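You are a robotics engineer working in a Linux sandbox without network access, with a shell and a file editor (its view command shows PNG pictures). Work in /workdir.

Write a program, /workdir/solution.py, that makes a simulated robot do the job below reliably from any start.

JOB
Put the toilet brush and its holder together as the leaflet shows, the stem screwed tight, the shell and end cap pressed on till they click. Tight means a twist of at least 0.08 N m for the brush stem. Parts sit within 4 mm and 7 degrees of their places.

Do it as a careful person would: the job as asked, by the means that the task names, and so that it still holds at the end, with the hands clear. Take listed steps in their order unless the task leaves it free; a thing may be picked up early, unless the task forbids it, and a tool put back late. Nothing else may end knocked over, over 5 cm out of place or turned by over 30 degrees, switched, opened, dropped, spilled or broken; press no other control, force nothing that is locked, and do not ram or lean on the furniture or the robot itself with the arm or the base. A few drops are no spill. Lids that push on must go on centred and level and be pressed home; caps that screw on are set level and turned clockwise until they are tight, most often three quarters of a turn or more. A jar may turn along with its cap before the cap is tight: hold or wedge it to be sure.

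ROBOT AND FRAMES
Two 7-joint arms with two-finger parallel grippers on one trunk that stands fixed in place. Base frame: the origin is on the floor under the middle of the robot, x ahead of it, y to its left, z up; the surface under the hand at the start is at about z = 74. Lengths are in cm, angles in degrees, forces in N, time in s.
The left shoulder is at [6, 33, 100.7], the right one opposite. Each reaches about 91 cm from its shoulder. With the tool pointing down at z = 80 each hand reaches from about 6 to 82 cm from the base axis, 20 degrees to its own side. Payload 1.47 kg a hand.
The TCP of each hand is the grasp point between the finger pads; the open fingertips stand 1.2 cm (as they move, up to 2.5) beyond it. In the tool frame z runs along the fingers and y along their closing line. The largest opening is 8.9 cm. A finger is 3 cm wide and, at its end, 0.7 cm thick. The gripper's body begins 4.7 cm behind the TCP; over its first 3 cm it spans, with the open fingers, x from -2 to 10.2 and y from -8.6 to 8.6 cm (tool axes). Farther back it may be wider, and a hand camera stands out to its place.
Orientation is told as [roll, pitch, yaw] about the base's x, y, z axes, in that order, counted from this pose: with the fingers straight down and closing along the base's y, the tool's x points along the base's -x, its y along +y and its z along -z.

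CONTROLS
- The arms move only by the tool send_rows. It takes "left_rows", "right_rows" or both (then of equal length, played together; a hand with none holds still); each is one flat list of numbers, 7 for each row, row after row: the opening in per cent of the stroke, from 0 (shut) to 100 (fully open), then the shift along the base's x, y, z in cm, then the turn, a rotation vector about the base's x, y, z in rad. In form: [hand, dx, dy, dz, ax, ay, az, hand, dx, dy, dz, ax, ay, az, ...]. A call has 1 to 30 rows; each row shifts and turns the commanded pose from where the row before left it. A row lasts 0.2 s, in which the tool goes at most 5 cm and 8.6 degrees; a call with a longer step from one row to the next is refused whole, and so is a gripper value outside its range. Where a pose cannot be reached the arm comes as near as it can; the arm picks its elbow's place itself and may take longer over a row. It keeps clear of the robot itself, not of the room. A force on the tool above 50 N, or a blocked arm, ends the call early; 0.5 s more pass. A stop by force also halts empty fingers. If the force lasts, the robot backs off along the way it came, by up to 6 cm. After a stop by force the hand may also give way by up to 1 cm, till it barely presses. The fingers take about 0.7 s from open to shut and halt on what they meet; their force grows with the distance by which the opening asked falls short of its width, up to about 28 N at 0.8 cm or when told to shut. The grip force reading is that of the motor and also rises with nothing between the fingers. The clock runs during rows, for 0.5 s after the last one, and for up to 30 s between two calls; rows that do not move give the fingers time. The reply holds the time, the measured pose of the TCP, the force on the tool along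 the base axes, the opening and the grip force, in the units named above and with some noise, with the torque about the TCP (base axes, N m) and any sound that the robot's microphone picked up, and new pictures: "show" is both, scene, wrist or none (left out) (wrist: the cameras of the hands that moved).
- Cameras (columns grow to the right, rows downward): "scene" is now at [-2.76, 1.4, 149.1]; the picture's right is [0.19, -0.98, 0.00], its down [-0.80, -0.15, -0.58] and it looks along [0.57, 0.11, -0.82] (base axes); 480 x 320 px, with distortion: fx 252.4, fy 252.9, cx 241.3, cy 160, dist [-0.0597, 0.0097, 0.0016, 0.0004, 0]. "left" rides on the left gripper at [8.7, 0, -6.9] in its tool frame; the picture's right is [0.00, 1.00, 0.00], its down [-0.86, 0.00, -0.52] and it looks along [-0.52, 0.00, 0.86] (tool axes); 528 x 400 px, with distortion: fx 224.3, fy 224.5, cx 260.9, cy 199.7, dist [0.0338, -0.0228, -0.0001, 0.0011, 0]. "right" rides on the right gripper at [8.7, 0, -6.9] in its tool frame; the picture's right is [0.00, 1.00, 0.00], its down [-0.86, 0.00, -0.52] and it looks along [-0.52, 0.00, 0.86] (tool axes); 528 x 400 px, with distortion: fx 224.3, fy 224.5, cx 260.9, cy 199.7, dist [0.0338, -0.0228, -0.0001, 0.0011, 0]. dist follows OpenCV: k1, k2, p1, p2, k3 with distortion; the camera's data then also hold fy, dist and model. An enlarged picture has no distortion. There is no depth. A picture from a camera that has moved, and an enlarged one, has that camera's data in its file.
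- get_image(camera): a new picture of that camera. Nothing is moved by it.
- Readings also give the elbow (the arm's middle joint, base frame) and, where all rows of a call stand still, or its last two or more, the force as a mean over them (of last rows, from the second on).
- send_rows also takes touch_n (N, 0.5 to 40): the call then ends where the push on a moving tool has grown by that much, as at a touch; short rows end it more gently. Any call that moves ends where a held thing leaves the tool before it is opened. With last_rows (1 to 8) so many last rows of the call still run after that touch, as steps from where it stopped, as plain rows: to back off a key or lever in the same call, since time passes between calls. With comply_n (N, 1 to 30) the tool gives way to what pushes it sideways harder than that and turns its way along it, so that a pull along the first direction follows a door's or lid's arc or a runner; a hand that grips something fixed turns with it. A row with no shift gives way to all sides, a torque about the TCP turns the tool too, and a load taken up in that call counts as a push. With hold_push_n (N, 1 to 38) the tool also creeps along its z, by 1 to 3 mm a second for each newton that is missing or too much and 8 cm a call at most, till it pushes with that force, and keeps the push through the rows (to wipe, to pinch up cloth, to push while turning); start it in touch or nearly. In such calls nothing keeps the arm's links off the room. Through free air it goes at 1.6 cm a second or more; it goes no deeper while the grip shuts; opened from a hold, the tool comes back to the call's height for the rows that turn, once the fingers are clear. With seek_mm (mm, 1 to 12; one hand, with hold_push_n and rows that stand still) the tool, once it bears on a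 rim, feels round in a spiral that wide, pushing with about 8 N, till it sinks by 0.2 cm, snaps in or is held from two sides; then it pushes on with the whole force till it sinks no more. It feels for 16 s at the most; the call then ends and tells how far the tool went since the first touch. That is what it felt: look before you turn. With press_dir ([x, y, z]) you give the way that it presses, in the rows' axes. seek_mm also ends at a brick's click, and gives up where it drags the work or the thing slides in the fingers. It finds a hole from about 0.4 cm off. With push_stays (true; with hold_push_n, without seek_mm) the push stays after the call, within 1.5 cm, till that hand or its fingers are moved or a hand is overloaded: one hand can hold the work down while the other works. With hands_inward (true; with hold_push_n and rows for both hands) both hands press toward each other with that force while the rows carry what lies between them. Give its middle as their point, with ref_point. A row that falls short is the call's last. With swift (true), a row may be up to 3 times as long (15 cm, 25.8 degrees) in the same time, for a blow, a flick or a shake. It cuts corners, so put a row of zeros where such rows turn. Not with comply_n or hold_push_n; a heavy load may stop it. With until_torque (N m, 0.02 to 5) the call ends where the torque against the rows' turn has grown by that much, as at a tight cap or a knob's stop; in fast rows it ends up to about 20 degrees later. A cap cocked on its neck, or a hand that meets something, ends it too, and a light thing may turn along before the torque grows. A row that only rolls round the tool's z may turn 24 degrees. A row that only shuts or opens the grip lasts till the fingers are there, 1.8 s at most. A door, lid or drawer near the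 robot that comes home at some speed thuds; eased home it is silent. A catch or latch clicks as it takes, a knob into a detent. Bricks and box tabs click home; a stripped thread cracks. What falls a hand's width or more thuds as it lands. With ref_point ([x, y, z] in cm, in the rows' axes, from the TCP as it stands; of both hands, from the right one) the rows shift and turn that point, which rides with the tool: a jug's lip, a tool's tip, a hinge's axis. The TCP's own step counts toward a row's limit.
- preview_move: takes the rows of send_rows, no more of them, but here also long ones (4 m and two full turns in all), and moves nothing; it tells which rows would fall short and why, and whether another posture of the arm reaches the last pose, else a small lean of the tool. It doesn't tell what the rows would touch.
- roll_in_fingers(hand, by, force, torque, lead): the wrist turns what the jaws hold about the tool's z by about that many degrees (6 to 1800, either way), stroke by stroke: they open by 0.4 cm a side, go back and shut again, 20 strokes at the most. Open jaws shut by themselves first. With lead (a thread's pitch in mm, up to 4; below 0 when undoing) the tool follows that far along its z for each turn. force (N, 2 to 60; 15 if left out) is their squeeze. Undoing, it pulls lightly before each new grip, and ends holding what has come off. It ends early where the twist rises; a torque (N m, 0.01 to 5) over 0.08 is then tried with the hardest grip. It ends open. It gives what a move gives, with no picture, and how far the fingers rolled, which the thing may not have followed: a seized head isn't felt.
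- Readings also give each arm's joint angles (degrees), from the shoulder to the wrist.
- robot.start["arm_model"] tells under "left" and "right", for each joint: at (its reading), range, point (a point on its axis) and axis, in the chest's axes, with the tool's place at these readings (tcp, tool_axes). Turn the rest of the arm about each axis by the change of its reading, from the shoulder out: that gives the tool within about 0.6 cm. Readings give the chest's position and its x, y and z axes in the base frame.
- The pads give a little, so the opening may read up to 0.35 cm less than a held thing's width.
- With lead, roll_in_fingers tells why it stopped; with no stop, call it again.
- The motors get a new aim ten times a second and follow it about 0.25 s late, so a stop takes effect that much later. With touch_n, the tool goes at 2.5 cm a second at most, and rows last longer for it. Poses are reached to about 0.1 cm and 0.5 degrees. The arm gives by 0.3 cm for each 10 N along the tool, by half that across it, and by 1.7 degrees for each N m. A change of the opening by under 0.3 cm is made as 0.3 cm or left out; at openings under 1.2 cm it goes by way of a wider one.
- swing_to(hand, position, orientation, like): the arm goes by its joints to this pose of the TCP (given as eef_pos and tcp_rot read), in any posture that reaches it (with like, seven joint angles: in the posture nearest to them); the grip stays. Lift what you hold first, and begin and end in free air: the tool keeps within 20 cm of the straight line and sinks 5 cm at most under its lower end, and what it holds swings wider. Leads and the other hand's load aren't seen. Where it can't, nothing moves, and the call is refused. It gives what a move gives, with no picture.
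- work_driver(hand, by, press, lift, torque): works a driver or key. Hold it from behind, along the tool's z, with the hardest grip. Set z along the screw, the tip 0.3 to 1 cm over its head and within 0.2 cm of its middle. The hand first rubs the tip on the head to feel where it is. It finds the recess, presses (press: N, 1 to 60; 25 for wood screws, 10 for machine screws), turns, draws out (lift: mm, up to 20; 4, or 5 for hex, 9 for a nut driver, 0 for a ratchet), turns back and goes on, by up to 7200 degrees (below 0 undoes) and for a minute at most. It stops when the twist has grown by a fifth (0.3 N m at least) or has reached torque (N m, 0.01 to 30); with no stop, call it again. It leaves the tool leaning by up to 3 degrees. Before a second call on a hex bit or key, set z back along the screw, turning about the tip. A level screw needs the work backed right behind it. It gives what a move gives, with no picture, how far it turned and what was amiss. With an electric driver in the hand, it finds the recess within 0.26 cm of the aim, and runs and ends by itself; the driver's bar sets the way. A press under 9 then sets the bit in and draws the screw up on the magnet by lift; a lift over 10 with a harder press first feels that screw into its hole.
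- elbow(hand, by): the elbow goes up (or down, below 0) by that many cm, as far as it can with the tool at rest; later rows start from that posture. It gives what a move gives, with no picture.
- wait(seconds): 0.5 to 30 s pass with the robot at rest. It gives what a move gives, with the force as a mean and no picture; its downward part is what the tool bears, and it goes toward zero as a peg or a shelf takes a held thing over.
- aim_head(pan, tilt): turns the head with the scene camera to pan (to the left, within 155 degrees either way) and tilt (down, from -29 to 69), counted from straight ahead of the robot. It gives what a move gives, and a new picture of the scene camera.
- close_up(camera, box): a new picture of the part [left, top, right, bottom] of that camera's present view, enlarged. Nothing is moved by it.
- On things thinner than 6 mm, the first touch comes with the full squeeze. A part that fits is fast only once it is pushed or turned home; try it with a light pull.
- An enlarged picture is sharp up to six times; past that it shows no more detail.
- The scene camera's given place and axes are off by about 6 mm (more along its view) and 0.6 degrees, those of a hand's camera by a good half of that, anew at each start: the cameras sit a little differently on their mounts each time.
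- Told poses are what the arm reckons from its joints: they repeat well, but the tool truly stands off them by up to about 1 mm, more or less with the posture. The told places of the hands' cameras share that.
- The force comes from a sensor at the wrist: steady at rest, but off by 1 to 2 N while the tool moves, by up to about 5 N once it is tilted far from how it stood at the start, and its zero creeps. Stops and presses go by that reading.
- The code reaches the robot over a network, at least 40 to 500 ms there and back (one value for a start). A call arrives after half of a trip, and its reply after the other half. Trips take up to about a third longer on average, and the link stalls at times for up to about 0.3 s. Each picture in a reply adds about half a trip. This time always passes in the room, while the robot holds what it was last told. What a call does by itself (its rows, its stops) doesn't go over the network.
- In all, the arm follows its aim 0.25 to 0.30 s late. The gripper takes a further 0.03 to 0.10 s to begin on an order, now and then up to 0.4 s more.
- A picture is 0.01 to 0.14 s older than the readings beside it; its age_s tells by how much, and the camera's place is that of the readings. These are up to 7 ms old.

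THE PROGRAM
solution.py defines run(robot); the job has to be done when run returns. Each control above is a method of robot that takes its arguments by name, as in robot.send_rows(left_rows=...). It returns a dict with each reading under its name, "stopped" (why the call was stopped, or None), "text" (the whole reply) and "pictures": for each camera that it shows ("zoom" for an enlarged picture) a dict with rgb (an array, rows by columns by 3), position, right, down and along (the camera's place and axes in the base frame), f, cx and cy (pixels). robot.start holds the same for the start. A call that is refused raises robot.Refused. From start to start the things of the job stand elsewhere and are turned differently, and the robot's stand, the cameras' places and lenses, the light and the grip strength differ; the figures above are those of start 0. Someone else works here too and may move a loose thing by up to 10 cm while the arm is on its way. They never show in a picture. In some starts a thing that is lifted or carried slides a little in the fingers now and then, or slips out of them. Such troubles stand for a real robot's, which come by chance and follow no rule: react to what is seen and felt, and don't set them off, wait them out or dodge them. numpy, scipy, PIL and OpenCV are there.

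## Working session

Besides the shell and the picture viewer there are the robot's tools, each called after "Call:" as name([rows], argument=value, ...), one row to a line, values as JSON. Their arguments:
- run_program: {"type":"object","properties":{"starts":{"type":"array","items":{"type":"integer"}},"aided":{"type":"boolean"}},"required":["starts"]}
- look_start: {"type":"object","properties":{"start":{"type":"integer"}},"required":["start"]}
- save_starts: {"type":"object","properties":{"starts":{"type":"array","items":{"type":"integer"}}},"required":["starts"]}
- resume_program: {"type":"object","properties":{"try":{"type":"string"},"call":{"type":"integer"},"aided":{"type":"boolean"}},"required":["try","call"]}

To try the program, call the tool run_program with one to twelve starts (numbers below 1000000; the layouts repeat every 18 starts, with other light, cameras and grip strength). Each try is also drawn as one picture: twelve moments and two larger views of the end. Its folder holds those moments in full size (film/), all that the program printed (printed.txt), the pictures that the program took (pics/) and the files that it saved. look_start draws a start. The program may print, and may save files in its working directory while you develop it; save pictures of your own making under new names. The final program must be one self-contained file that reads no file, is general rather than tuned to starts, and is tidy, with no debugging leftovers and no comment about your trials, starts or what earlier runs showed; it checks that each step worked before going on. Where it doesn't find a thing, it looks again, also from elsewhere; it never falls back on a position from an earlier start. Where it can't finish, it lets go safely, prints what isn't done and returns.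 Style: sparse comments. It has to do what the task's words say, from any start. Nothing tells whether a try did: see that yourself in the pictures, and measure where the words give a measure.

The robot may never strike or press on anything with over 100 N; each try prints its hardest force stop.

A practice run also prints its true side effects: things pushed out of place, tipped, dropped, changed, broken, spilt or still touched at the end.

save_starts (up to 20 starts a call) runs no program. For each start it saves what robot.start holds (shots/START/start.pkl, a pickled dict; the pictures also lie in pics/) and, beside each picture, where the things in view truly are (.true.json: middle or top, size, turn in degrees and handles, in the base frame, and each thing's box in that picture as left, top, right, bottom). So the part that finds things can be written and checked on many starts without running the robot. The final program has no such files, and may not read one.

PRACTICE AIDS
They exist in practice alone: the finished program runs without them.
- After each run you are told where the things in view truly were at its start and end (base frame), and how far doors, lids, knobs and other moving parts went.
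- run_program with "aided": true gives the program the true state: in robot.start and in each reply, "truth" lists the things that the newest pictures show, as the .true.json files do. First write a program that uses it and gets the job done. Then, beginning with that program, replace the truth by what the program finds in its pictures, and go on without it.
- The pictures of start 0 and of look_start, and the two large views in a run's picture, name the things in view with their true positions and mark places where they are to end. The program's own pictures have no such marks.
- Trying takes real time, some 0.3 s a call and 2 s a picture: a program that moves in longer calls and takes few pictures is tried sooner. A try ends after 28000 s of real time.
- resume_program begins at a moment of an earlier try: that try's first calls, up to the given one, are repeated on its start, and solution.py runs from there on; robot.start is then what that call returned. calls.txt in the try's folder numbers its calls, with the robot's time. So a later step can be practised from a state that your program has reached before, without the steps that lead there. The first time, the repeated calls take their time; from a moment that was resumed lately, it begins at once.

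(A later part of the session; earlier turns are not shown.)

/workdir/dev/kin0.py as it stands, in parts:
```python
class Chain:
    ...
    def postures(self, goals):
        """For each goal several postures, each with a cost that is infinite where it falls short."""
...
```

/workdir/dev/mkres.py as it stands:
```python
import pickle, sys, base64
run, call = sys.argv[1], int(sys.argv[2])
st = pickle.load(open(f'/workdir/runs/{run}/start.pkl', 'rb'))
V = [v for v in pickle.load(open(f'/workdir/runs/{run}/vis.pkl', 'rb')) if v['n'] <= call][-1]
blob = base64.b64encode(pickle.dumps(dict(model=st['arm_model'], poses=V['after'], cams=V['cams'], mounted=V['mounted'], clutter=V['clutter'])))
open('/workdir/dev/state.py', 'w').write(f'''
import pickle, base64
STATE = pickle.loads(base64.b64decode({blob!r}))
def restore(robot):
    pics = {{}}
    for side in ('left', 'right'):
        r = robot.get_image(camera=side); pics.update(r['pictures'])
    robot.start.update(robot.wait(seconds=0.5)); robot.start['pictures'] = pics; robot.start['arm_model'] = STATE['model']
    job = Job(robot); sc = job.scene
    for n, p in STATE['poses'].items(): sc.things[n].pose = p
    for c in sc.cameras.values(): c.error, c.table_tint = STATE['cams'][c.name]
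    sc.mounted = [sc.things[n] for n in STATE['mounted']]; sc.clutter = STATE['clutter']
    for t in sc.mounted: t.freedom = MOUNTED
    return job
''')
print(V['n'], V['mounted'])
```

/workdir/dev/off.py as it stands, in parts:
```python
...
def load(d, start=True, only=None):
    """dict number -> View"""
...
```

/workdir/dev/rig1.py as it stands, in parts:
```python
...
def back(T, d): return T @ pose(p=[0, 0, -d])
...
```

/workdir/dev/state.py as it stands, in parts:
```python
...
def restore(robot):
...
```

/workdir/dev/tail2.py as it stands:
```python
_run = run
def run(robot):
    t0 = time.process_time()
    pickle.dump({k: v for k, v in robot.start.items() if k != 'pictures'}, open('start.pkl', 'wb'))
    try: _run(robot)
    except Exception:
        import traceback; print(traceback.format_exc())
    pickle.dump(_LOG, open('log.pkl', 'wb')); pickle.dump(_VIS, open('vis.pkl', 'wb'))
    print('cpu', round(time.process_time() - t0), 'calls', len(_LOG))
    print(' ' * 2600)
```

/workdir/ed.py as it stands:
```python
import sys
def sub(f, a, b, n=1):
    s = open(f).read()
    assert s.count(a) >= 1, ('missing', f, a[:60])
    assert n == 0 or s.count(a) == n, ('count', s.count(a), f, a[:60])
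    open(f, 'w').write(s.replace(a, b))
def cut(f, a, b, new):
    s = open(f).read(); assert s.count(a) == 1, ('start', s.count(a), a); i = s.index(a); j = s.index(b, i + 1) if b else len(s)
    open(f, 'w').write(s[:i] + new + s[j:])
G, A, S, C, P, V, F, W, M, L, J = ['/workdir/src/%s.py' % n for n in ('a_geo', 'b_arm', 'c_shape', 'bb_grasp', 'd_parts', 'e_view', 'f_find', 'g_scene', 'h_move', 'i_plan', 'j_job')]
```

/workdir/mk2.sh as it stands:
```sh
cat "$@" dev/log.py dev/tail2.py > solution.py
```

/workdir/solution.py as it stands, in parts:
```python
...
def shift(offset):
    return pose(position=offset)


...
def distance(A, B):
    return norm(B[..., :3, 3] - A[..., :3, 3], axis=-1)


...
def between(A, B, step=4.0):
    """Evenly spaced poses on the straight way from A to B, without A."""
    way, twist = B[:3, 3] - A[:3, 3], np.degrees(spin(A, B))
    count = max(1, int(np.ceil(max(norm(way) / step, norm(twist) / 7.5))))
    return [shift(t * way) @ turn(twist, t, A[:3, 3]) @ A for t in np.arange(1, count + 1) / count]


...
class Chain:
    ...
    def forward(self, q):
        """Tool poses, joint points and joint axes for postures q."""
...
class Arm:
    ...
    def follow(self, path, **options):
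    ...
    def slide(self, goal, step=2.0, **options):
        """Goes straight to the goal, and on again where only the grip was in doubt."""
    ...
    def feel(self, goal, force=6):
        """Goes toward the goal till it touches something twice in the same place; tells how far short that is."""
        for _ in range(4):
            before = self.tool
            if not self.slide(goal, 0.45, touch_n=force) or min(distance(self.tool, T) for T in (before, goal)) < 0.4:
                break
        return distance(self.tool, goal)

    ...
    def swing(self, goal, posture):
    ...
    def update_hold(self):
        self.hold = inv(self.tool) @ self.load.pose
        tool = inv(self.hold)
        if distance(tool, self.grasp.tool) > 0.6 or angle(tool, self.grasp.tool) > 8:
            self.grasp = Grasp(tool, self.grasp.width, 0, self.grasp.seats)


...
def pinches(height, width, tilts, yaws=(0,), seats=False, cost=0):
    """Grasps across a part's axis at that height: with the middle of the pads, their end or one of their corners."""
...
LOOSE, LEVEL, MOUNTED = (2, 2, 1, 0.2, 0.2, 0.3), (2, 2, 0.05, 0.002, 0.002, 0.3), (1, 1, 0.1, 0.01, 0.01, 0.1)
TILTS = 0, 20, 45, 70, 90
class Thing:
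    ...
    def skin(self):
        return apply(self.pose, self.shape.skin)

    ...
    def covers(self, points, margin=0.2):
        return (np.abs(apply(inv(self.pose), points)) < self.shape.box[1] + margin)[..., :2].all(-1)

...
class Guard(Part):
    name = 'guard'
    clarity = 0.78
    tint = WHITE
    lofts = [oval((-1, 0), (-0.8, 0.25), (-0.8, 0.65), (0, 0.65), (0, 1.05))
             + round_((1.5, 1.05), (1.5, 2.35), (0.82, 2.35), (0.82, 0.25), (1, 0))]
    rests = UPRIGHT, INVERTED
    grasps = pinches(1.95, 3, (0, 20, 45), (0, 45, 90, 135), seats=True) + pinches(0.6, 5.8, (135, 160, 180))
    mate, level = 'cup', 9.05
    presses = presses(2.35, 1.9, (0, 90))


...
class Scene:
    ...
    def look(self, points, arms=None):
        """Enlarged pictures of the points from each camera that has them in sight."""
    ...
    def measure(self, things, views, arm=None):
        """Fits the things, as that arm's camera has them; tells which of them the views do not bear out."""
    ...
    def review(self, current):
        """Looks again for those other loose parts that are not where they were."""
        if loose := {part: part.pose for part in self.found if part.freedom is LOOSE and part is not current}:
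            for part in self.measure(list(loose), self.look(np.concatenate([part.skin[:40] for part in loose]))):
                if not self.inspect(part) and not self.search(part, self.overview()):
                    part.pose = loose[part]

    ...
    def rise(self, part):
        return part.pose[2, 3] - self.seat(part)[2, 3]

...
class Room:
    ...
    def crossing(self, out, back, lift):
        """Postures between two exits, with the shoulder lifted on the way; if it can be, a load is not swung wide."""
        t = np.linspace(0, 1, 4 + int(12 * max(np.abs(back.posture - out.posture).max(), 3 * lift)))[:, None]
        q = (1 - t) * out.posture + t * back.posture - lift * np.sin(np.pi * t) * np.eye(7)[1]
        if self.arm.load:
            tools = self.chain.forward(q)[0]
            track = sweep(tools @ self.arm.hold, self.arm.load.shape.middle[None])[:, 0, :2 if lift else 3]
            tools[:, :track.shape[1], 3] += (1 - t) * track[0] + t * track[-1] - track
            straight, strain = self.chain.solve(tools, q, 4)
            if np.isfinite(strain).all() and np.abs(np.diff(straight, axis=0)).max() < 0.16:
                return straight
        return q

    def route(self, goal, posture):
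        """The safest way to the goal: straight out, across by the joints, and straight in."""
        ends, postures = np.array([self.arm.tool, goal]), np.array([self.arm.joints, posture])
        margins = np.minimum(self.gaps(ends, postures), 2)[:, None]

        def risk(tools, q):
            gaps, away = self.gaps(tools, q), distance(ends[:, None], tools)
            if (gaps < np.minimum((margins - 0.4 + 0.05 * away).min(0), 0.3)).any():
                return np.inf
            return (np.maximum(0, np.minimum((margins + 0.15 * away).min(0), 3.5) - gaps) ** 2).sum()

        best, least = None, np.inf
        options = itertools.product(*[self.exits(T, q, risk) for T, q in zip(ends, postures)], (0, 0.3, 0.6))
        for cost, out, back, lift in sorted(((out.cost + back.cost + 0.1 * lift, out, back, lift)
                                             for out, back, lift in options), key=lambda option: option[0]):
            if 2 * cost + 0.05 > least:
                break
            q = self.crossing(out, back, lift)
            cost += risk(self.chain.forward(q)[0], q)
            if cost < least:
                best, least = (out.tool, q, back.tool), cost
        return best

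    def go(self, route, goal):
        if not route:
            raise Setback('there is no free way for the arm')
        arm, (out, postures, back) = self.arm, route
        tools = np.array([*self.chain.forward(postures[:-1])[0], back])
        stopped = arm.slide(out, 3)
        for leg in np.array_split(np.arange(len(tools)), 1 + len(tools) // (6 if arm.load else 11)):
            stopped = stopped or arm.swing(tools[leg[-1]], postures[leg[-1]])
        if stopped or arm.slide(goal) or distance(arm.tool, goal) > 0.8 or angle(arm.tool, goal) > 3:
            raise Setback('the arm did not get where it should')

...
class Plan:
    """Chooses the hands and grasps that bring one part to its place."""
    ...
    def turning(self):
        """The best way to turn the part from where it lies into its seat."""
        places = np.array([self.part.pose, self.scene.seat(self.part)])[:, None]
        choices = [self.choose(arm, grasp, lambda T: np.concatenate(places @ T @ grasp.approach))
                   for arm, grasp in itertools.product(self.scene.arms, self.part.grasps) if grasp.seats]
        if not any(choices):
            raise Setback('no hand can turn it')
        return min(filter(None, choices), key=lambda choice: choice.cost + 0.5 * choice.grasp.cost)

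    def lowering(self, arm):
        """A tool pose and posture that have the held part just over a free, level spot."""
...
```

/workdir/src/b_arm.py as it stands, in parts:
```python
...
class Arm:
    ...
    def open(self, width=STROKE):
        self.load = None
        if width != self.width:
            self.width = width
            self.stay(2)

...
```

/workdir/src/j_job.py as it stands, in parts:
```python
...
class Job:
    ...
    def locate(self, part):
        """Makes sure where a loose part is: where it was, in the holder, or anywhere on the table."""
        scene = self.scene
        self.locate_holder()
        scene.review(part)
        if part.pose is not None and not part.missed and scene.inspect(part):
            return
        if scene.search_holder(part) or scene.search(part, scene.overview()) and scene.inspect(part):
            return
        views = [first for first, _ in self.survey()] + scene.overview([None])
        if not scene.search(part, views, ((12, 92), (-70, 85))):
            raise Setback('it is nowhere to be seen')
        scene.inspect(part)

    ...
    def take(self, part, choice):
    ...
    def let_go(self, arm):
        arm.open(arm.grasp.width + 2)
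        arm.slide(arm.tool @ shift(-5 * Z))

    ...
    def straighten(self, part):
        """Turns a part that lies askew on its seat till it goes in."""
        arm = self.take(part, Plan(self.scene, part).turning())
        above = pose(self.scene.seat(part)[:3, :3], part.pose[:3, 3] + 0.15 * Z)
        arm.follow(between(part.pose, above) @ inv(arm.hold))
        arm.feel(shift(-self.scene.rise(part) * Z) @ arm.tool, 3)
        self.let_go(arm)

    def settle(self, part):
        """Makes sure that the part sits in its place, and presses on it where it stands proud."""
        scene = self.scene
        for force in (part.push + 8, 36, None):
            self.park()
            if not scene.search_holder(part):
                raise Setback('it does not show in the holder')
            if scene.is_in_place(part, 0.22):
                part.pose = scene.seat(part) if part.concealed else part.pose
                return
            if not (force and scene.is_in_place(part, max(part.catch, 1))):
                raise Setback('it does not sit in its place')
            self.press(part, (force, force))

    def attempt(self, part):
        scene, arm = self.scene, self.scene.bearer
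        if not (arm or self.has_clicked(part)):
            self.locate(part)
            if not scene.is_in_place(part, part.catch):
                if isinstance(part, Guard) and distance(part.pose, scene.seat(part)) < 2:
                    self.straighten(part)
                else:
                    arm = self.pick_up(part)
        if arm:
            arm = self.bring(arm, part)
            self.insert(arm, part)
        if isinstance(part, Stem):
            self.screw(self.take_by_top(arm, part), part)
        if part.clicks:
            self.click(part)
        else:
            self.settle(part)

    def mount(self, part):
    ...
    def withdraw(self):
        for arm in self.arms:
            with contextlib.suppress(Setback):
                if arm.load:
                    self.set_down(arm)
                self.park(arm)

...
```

```bash
cd /workdir && sed -n '376,440p' runs/043_start1023/printed.txt | grep -v ' pic ' | cut -c1-250 | head -48; python3 - <<'E'
import pickle
L = pickle.load(open('runs/043_start1023/log.pkl','rb'))
for n in (313, 318, 319, 322, 324, 325, 326, 328, 333):
    e = L[n-1]
    print(n, [(t['name'].split()[1], t['centre'], t['yaw'], t['tilt']) for t in e[3]['truth'] if t['name'] in ('splash guard','drip cup','brush head','brush stem')])
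E
```

```text
  V44 measure lrs foot [53.65 23.19 75.02] l0 e1.01/1.10 err[ 0.1 -0.1  0.1] ; head [53.73 23.17 84.23] l1 e0.63/0.75 err[ 0.1 -0.   0. ]
  V45 measure lrs foot [53.64 23.19 75.  ] l0 e0.95/1.09 err[ 0.1 -0.1  0.1] ; head [53.72 23.17 84.23] l1 e0.75/0.95 err[ 0.1 -0.   0. ]
>> attempt guard
  V46 measure lrs foot [53.64 23.18 74.99] l0 e1.01/1.11 err[ 0.1 -0.1  0.1] ; head [53.7  23.17 84.2 ] l1 e0.74/0.93 err[ 0.1 -0.  -0. ]
  V47 measure lrs grip [38.47 -7.22 79.14] l0 e1.15/1.18 err[-0.  -0.1  0.1] ; cap [62.77  9.98 75.02] l1 e1.07/1.12 err[ 0.1 -0.1  0. ] ; stem [53.79 23.13 98.34] l0 e1.12/1.15 err[ 0.1 -0.1  0. ]
  V48 measure lrs guard [53.7  23.18 87.14] l0 e0.22/0.23 err[ 0.  -0.  -0.6]
  V49 measure lrs guard [53.79 23.11 87.82] l0 e1.03/1.06 err[ 0.1 -0.1  0.1] ; head [53.67 23.14 84.2 ] l1 e0.87/1.06 err[ 0.1 -0.1 -0. ]
>> take guard 
 #314 t601 send2 L  [34.02, 60.2, 113.1] [-0.3, -23.6, -68.0] F [0.2, -0.5, -0.4] op 5.21 
 #315 t604 send8 L  [34.07, 60.23, 125.05] [-0.3, -23.6, -67.9] F [0.4, -0.5, -0.6] op 5.21 
 #316 t606 swin L  [33.64, 46.58, 136.73] [10.0, 4.7, -124.1] F [0.4, -0.4, -0.5] op 5.21 
 #317 t608 swin L  [44.64, 38.25, 131.65] [-6.7, 0.1, -177.1] F [0.1, -0.3, -0.4] op 5.21 
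 #318 t610 swin L  [56.57, 18.99, 100.79] [-0.3, -44.9, 123.8] F [-0.2, -0.2, 0.1] op 5.21 
 #319 t612 send7 L  [56.42, 18.95, 94.97] [-0.4, -44.7, 124.0] F [-0.3, -0.2, 0.3] op 5.21 
  V50 measure lrs guard [53.65 23.76 88.16] l0 e0.63/0.65 err[-0.1 -0.9  0.5]
 #323 t616 send2 L  [56.03, 19.42, 95.1] [1.1, -45.2, 116.9] F [-0.2, -0.2, 0.3] op 5.21 
 #324 t620 send18 L {'touch_n': 6} [53.96, 23.09, 90.99] [0.6, -44.6, 117.3] F [-0.1, -0.1, 0.4] op 5.21 
 #325 t622 send2 L  [54.0, 23.08, 91.23] [0.2, -44.5, 117.9] F [0.4, 0.2, 6.2] op 2.45 
 #326 t624 send2 L  [54.0, 23.08, 91.23] [0.3, -44.5, 117.8] F [-0.4, -0.1, 0.3] op 5.21 
 #327 t625 send2 L  [53.94, 23.15, 90.66] [0.1, -44.9, 117.9] F [-0.1, -0.2, 0.4] op 5.21 
 #328 t628 send7 L  [56.01, 19.39, 95.19] [0.7, -45.0, 117.0] F [-0.2, -0.1, 0.4] op 5.21 
guard: the fingers did not get hold of it
>> attempt guard
 #329 t631 send8 L  [55.97, 19.36, 107.17] [0.8, -44.6, 117.0] F [-0.3, -0.2, 0.5] op 5.21 
 #330 t633 swin L  [44.83, 39.61, 132.1] [-11.9, -1.3, 172.4] F [0.1, -0.3, 0.2] op 5.21 
 #331 t635 swin L  [35.4, 48.88, 131.85] [7.1, 6.9, -128.7] F [0.3, -0.5, -0.2] op 5.21 
 #332 t637 swin L  [33.99, 60.23, 113.09] [-0.1, -24.0, -68.1] F [0.2, -0.4, -0.4] op 5.21 
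 #333 t638 send2 L  [34.05, 60.08, 113.1] [-0.1, -24.0, -67.7] F [0.5, -0.5, -0.5] op 5.21 
 #334 t640 send2 L  [34.05, 60.09, 113.1] [-0.1, -24.0, -67.6] F [0.5, -0.5, -0.5] op 8.88 
  V51 measure lrs foot [53.63 23.19 74.96] l0 e1.01/1.10 err[ 0.1 -0.1  0.1] ; head [53.67 23.19 84.22] l0 e0.16/0.28 err[ 0.3 -1.  -0.1]
  V52 measure lrs grip [38.44 -7.33 79.13] l0 e1.15/1.18 err[-0.1 -0.2  0.1] ; cap [62.65  9.83 75.05] l1 e1.06/1.10 err[-0.  -0.3  0.1] ; stem [53.79 23.13 98.34] l0 e0.21/0.25 err[ 0.8 -3.2  0. ]
  V53 measure lrs stem [53.79 23.13 98.34] l0 e0.15/0.18 err[ 0.8 -3.2  0. ]
313 [('cup', [53.6, 23.3, 81.7], -25.0, 0), ('head', [53.6, 23.2, 84.2], -25.0, 0), ('guard', [53.7, 23.2, 87.7], 34.0, 0), ('stem', [53.7, 23.2, 98.3], 47.0, 0)]
318 [('cup', [53.6, 23.3, 81.7], -25.0, 0), ('head', [53.7, 24.1, 84.3], -25.0, 8), ('guard', [53.7, 24.7, 87.7], 28.0, 0), ('stem', [53.8, 26.1, 98.2], 47.0, 8)]
319 [('cup', [53.6, 23.3, 81.7], -25.0, 0), ('head', [53.7, 24.1, 84.3], -25.0, 8), ('guard', [53.7, 24.7, 87.7], 28.0, 0), ('stem', [53.8, 26.0, 98.2], 47.0, 8)]
322 [('cup', [53.6, 23.3, 81.7], -25.0, 0), ('head', [53.7, 24.1, 84.3], -25.0, 8), ('guard', [53.7, 24.7, 87.7], 28.0, 0), ('stem', [53.8, 26.0, 98.2], 47.0, 8)]
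324 [('cup', [53.6, 23.3, 81.7], -25.0, 0), ('head', [53.7, 24.1, 84.3], -25.0, 8), ('guard', [53.7, 24.7, 87.7], 28.0, 0), ('stem', [53.8, 26.0, 98.2], 47.0, 8)]
325 [('cup', [53.6, 23.3, 81.7], -25.0, 0), ('head', [53.4, 24.2, 84.3], -25.0, 9), ('guard', [53.1, 24.7, 87.7], 29.0, 0), ('stem', [52.9, 26.2, 98.3], 46.0, 9)]
326 [('cup', [53.6, 23.3, 81.7], -25.0, 0), ('head', [53.4, 24.2, 84.3], -25.0, 9), ('guard', [53.2, 24.7, 87.7], 29.0, 0), ('stem', [53.0, 26.3, 98.3], 46.0, 9)]
328 [('cup', [53.6, 23.3, 81.7], -25.0, 0), ('head', [53.4, 24.2, 84.3], -25.0, 9), ('guard', [53.2, 24.7, 87.7], 29.0, 0), ('stem', [53.0, 26.3, 98.3], 46.0, 9)]
333 [('cup', [53.6, 23.3, 81.7], -25.0, 0), ('head', [53.4, 24.2, 84.3], -25.0, 9), ('guard', [53.2, 24.7, 87.7], 29.0, 0), ('stem', [53.0, 26.3, 98.3], 46.0, 9)]
```

```bash
cd /workdir && cp -r src src_043 && cat > /tmp/e.py <<'E'
from ed import *
sub(M, '''        """Postures between two exits, with the shoulder lifted on the way; if it can be, a load is not swung wide."""
''', '''        """The postures to swing through, with the shoulder lifted on the way; if it can be, no load is swung wide."""
''')
sub(M, '''                return straight
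        return q
''', '''                q = straight
        return q[np.linspace(0, len(q) - 1, 2 + len(q) // (6 if self.arm.load else 11)).round().astype(int)]
''')
sub(M, '''            q = self.crossing(out, back, lift)
            cost += risk(self.chain.forward(q)[0], q)
            if cost < least:
                best, least = (out.tool, q, back.tool), cost
''', '''            stops = self.crossing(out, back, lift)
            q = np.linspace(stops[:-1], stops[1:], 4 + int(20 * np.abs(np.diff(stops, axis=0)).max())).reshape(-1, 7)
            cost += 0.5 * risk(self.chain.forward(q)[0], q)
            if cost < least:
                best, least = (out.tool, stops, back.tool), cost
''')
sub(M, '''        arm, (out, postures, back) = self.arm, route
        tools = np.array([*self.chain.forward(postures[:-1])[0], back])
        stopped = arm.slide(out, 3)
        for leg in np.array_split(np.arange(len(tools)), 1 + len(tools) // (6 if arm.load else 11)):
            stopped = stopped or arm.swing(tools[leg[-1]], postures[leg[-1]])
''', '''        arm, (out, stops, back) = self.arm, route
        stopped = arm.slide(out, 3)
        for tool, posture in zip([*self.chain.forward(stops)[0][1:-1], back], stops[1:]):
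            stopped = stopped or arm.swing(tool, posture)
''')
sub(P, "pinches(1.95, 3, (0, 20, 45), (0, 45, 90, 135), seats=True) + pinches(0.6, 5.8, (135, 160, 180))",
       "pinches(1.95, 3, TILTS, (0, 45, 90, 135), seats=True) + pinches(0.6, 5.8, (135, 160, 180))")
sub(L, '''        """The best way to turn the part from where it lies into its seat."""
''', '''        """The best way to turn the part into its seat; a level hand stays farthest from what stands through it."""
''')
sub(L, "choice.cost + 0.5 * choice.grasp.cost)\n\n    def lowering", "choice.cost + 3 * choice.grasp.tool[2, 2] ** 2)\n\n    def lowering")
sub(W, '''        """Looks again for those other loose parts that are not where they were."""
        if loose := {part: part.pose for part in self.found if part.freedom is LOOSE and part is not current}:
''', '''        """Looks again for those other parts on the table that are not where they were."""
        if loose := {part: part.pose for part in self.found
                     if part.freedom is LOOSE and part is not current and not self.mounted[0].covers(part.middle)}:
''')
cut(J, "        arm = self.take(part, Plan(self.scene, part).turning())", "    def settle", '''        scene = self.scene
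        arm = self.take(part, Plan(scene, part).turning())
        scene.measure([part, *scene.mounted], scene.look(part.skin[:200]), arm)
        arm.update_hold()
        seat = scene.seat(part)
        arm.follow(between(part.pose, shift((scene.rise(part) + 0.15) * Z) @ seat) @ inv(arm.hold))
        arm.feel(seat @ inv(arm.hold), 3)
        self.let_go(arm)

''')
sub(J, "distance(part.pose, scene.seat(part)) < 2:", "distance(part.pose, scene.seat(part)) < 3.3:")
E
PYTHONPATH=. python3 /tmp/e.py && grep -n -A12 'def straighten' src/j_job.py && cat src/*.py > solution.py && cat dev/plan_all.sh && (time bash dev/plan_all.sh) 2>&1 | tail -8; grep -c . /tmp/a.txt /tmp/b.txt; grep FAIL /tmp/a.txt /tmp/b.txt | head
```

```text
266:    def straighten(self, part):
267-        """Turns a part that lies askew on its seat till it goes in."""
268-        scene = self.scene
269-        arm = self.take(part, Plan(scene, part).turning())
270-        scene.measure([part, *scene.mounted], scene.look(part.skin[:200]), arm)
271-        arm.update_hold()
272-        seat = scene.seat(part)
273-        arm.follow(between(part.pose, shift((scene.rise(part) + 0.15) * Z) @ seat) @ inv(arm.hold))
274-        arm.feel(seat @ inv(arm.hold), 3)
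275-        self.let_go(arm)
276-
277-    def settle(self, part):
278-        """Makes sure that the part sits in its place, and presses on it where it stands proud."""
(python dev/t9.py 0 1 2 3 4 5 6 7 > /tmp/a.txt 2>&1 & python dev/t9.py 8 9 10 12 13 14 15 > /tmp/b.txt 2>&1; wait); cat /tmp/a.txt /tmp/b.txt | grep -v -E '^   [a-z]+ \[. G c0\.[03] s1 dip[0-9] rel0 z[0-9]+\] [0-9]s' | sed 's/ swings / sw/; s/ rows / r/' | cut -c1-230
   shell [L H c0.9 s1 dip49 rel18 z86] 3s r110 sw24
   head [R G c0.4 s1 dip19 rel20 z86] 2s r86 sw8
   stem [R G c0.0 s0 dip70 rel70 z85] [L G c0.0 s1 dip36 rel0 z94] 6s r105 sw18
   cap [L G c0.3 s1 dip2 rel0 z77] 13s r87 sw10

real	2m40.113s
user	4m56.723s
sys	0m0.766s
/tmp/a.txt:64
/tmp/b.txt:56
```

```bash
cd /workdir && grep guard /tmp/a.txt /tmp/b.txt | cut -c12-70 | sort | uniq -c | sort -rn | head -4; cat > dev/y2.py <<'E'
def run(robot):
    job = restore(robot); sc = job.scene
    sc.things['stem'].pose = sc.seat(sc.things['stem'])
    try:
        job.mount(sc.things['guard'])
    except Setback as e: print('END', e)
    job.withdraw()
E
python3 dev/mkres.py 043_start1023 334 && bash mk2.sh src/*.py dev/state.py dev/y2.py
```

```text
      2    guard [L G c0.3 s1 dip0 rel0 z78] 2s rows 78 swings 7
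      1    guard [R G c0.3 s1 dip6 rel0 z78] 1s rows 78 swings 8
      1    guard [R G c0.3 s1 dip1 rel0 z78] 1s rows 71 swings 8
      1    guard [R G c0.3 s1 dip0 rel0 z78] 1s rows 71 swings 8
322 ['foot', 'shell', 'cup', 'head']
```

Call:
resume_program(try="043_start1023", call=334, aided=true)

```text
start 1023: the program ran to its end; ended at 693 s after 37 calls; force stops 0; side effects: none; picture: runs/045_start1023/film.png
truly, at the start (base frame, cm): holder foot middle [53.9, 23.2, 74.9], turned -26.0 degrees; drip cup middle [52.0, 50.7, 79.6], turned -41.0 degrees; brush head middle [78.3, -4.0, 80.9], turned 86.0 degrees; splash guard middle [48.3, 36.1, 75.2], turned -2.0 degrees; handle grip middle [38.5, -7.1, 79.0], turned -24.0 degrees; holder shell middle [69.1, 57.1, 77.1], turned -173.0 degrees; brush stem middle [58.7, -12.6, 83.0], turned -97.0 degrees; end cap middle [62.7, 10.1, 75.0], turned 77.0 degrees; brush parts board middle [49.4, -5.9, 75.6], turned -97.0 degrees; brush leaflet middle [82.2, 25.4, 87.3], turned -91.0 degrees; cistern block box middle [66.0, -28.5, 78.1], turned -86.0 degrees; holder parts board middle [49.9, 52.7, 74.5], turned -95.0 degrees; cistern block box middle [75.0, -28.0, 78.1], turned -96.0 degrees
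truly, at the end (base frame, cm): holder foot middle [53.5, 23.3, 74.9], turned -23.0 degrees; drip cup middle [53.6, 23.3, 81.7], turned -25.0 degrees; brush head middle [53.5, 23.2, 84.2], turned -25.0 degrees; splash guard middle [53.5, 23.3, 87.0], turned -25.0 degrees; handle grip middle [38.5, -7.1, 79.0], turned -24.0 degrees; holder shell middle [53.5, 23.3, 80.1], turned -23.0 degrees; brush stem middle [53.5, 23.2, 98.3], turned 47.0 degrees; end cap middle [62.7, 10.1, 75.0], turned 77.0 degrees; holder parts board middle [49.9, 52.7, 74.5], turned -95.0 degrees; cistern block box middle [66.0, -28.5, 78.1], turned -86.0 degrees; yellow display tray left front ear middle [61.1, -43.9, 74.1], turned to 0.0 degrees (shut 90.0, open 0.0)
truly, parts that move: yellow display tray left front ear turns from 90 (shut) to 0 (open) degrees: 0 at the start, 0 to 0 on the way, 0 at the end
```

```bash
cd /workdir && cat src/*.py > solution.py; grep -v ' pic ' runs/045_start1023/printed.txt | cut -c1-190 | head -44
```

```text
>> attempt guard
  V0 measure lrs foot [53.63 23.2  74.97] l0 e1.03/1.10 err[ 0.1 -0.1  0.1] ; head [53.68 23.21 84.23] l0 e0.15/0.27 err[ 0.3 -1.  -0.1]
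  V1 measure lrs grip [38.46 -7.27 79.14] l0 e1.20/1.23 err[-0.  -0.2  0.1] ; cap [62.67  9.89 75.03] l0 e1.09/1.13 err[-0.  -0.2  0. ]
  V2 measure lrs guard [53.26 24.61 87.82] l0 e1.03/1.06 err[ 0.1 -0.1  0.1]
>> take guard 
 #11 t655 send2 L  [34.03, 60.1, 113.1] [-0.1, -24.0, -67.6] F [0.5, -0.5, -0.4] op 5.21 
 #12 t657 swin L  [46.02, 44.41, 100.13] [13.6, -63.9, -89.6] F [0.2, -0.7, -1.1] op 5.21 
 #13 t659 swin L  [49.42, 31.65, 89.44] [163.6, -89.6, 135.3] F [-0.1, -0.9, -1.3] op 5.21 
 #14 t661 send2 L  [49.47, 31.46, 89.48] [148.9, -89.7, 150.0] F [0.0, -0.5, -1.3] op 5.21 
  V3 measure lrs guard [53.38 24.9  87.8 ] l0 e0.87/1.01 err[0.2 0.2 0.1]
 #18 t665 send2 L  [49.55, 31.88, 89.55] [0.8, -89.2, -62.4] F [0.1, -0.8, -1.3] op 5.21 
 #19 t669 send18 L {'touch_n': 6} [52.49, 26.49, 89.53] [65.2, -89.7, -126.4] F [0.0, -0.8, -1.3] op 5.21 
 #20 t672 send2 L  [52.49, 26.51, 89.53] [62.0, -89.7, -123.2] F [0.1, -0.9, -1.3] op 3.0 
<< take left c2.6 seatsTrue [-0.   -1.93  2.85] [0. 1. 0.]
  V4 measure lrs guard [53.69 25.   87.81] l0 e0.83/1.00 err[0.2 0.2 0.1] ; head [53.84 23.55 84.22] l0 e0.05/0.11 err[ 0.3 -0.7 -0.1]
 #24 t677 send8 L  [54.31, 25.44, 89.69] [-13.7, -90.0, -100.7] F [0.4, -0.8, -1.3] op 3.0 
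 #25 t679 send6 L {'touch_n': 3} [54.36, 25.35, 89.07] [15.3, -90.0, -129.5] F [0.0, -1.2, -1.0] op 3.0 stopped in row 6 (left hand): the force on the tool changed by as much as was asked; t
 #26 t680 send2 L  [54.36, 25.35, 89.08] [19.1, -90.0, -133.4] F [0.1, -0.8, -0.8] op 4.97 
 #27 t683 send7 L  [56.35, 29.92, 89.12] [10.8, -90.0, -125.1] F [0.1, -0.7, -0.8] op 4.97 
 #28 t685 swin L  [50.69, 47.02, 100.61] [-8.6, -56.9, -89.4] F [-0.2, -0.7, 0.1] op 4.97 
 #29 t687 swin L  [34.03, 60.02, 113.15] [-0.1, -23.9, -67.8] F [0.4, -0.4, -0.5] op 4.97 
 #30 t690 send2 L  [33.69, 60.16, 113.04] [-0.1, -23.9, -67.8] F [0.4, -0.4, -0.5] op 4.97 
 #31 t691 send2 L  [33.7, 60.15, 113.04] [-0.1, -23.9, -67.8] F [0.4, -0.4, -0.5] op 8.88 
  V5 measure lrs guard [53.67 23.3  87.09] l0 e1.07/1.11 err[ 0.2 -0.   0.1] ; head [53.64 23.25 84.16] l0 e1.12/1.37 err[ 0.1  0.  -0. ]
cpu 5 calls 34
                                                                                                                                                                                              
```

```bash
cd /workdir && bash mk2.sh src/*.py && tail -3 solution.py | cut -c1-100
```

```text
    pickle.dump(_LOG, open('log.pkl', 'wb')); pickle.dump(_VIS, open('vis.pkl', 'wb'))
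    print('cpu', round(time.process_time() - t0), 'calls', len(_LOG))
    print(' ' * 2600)
```

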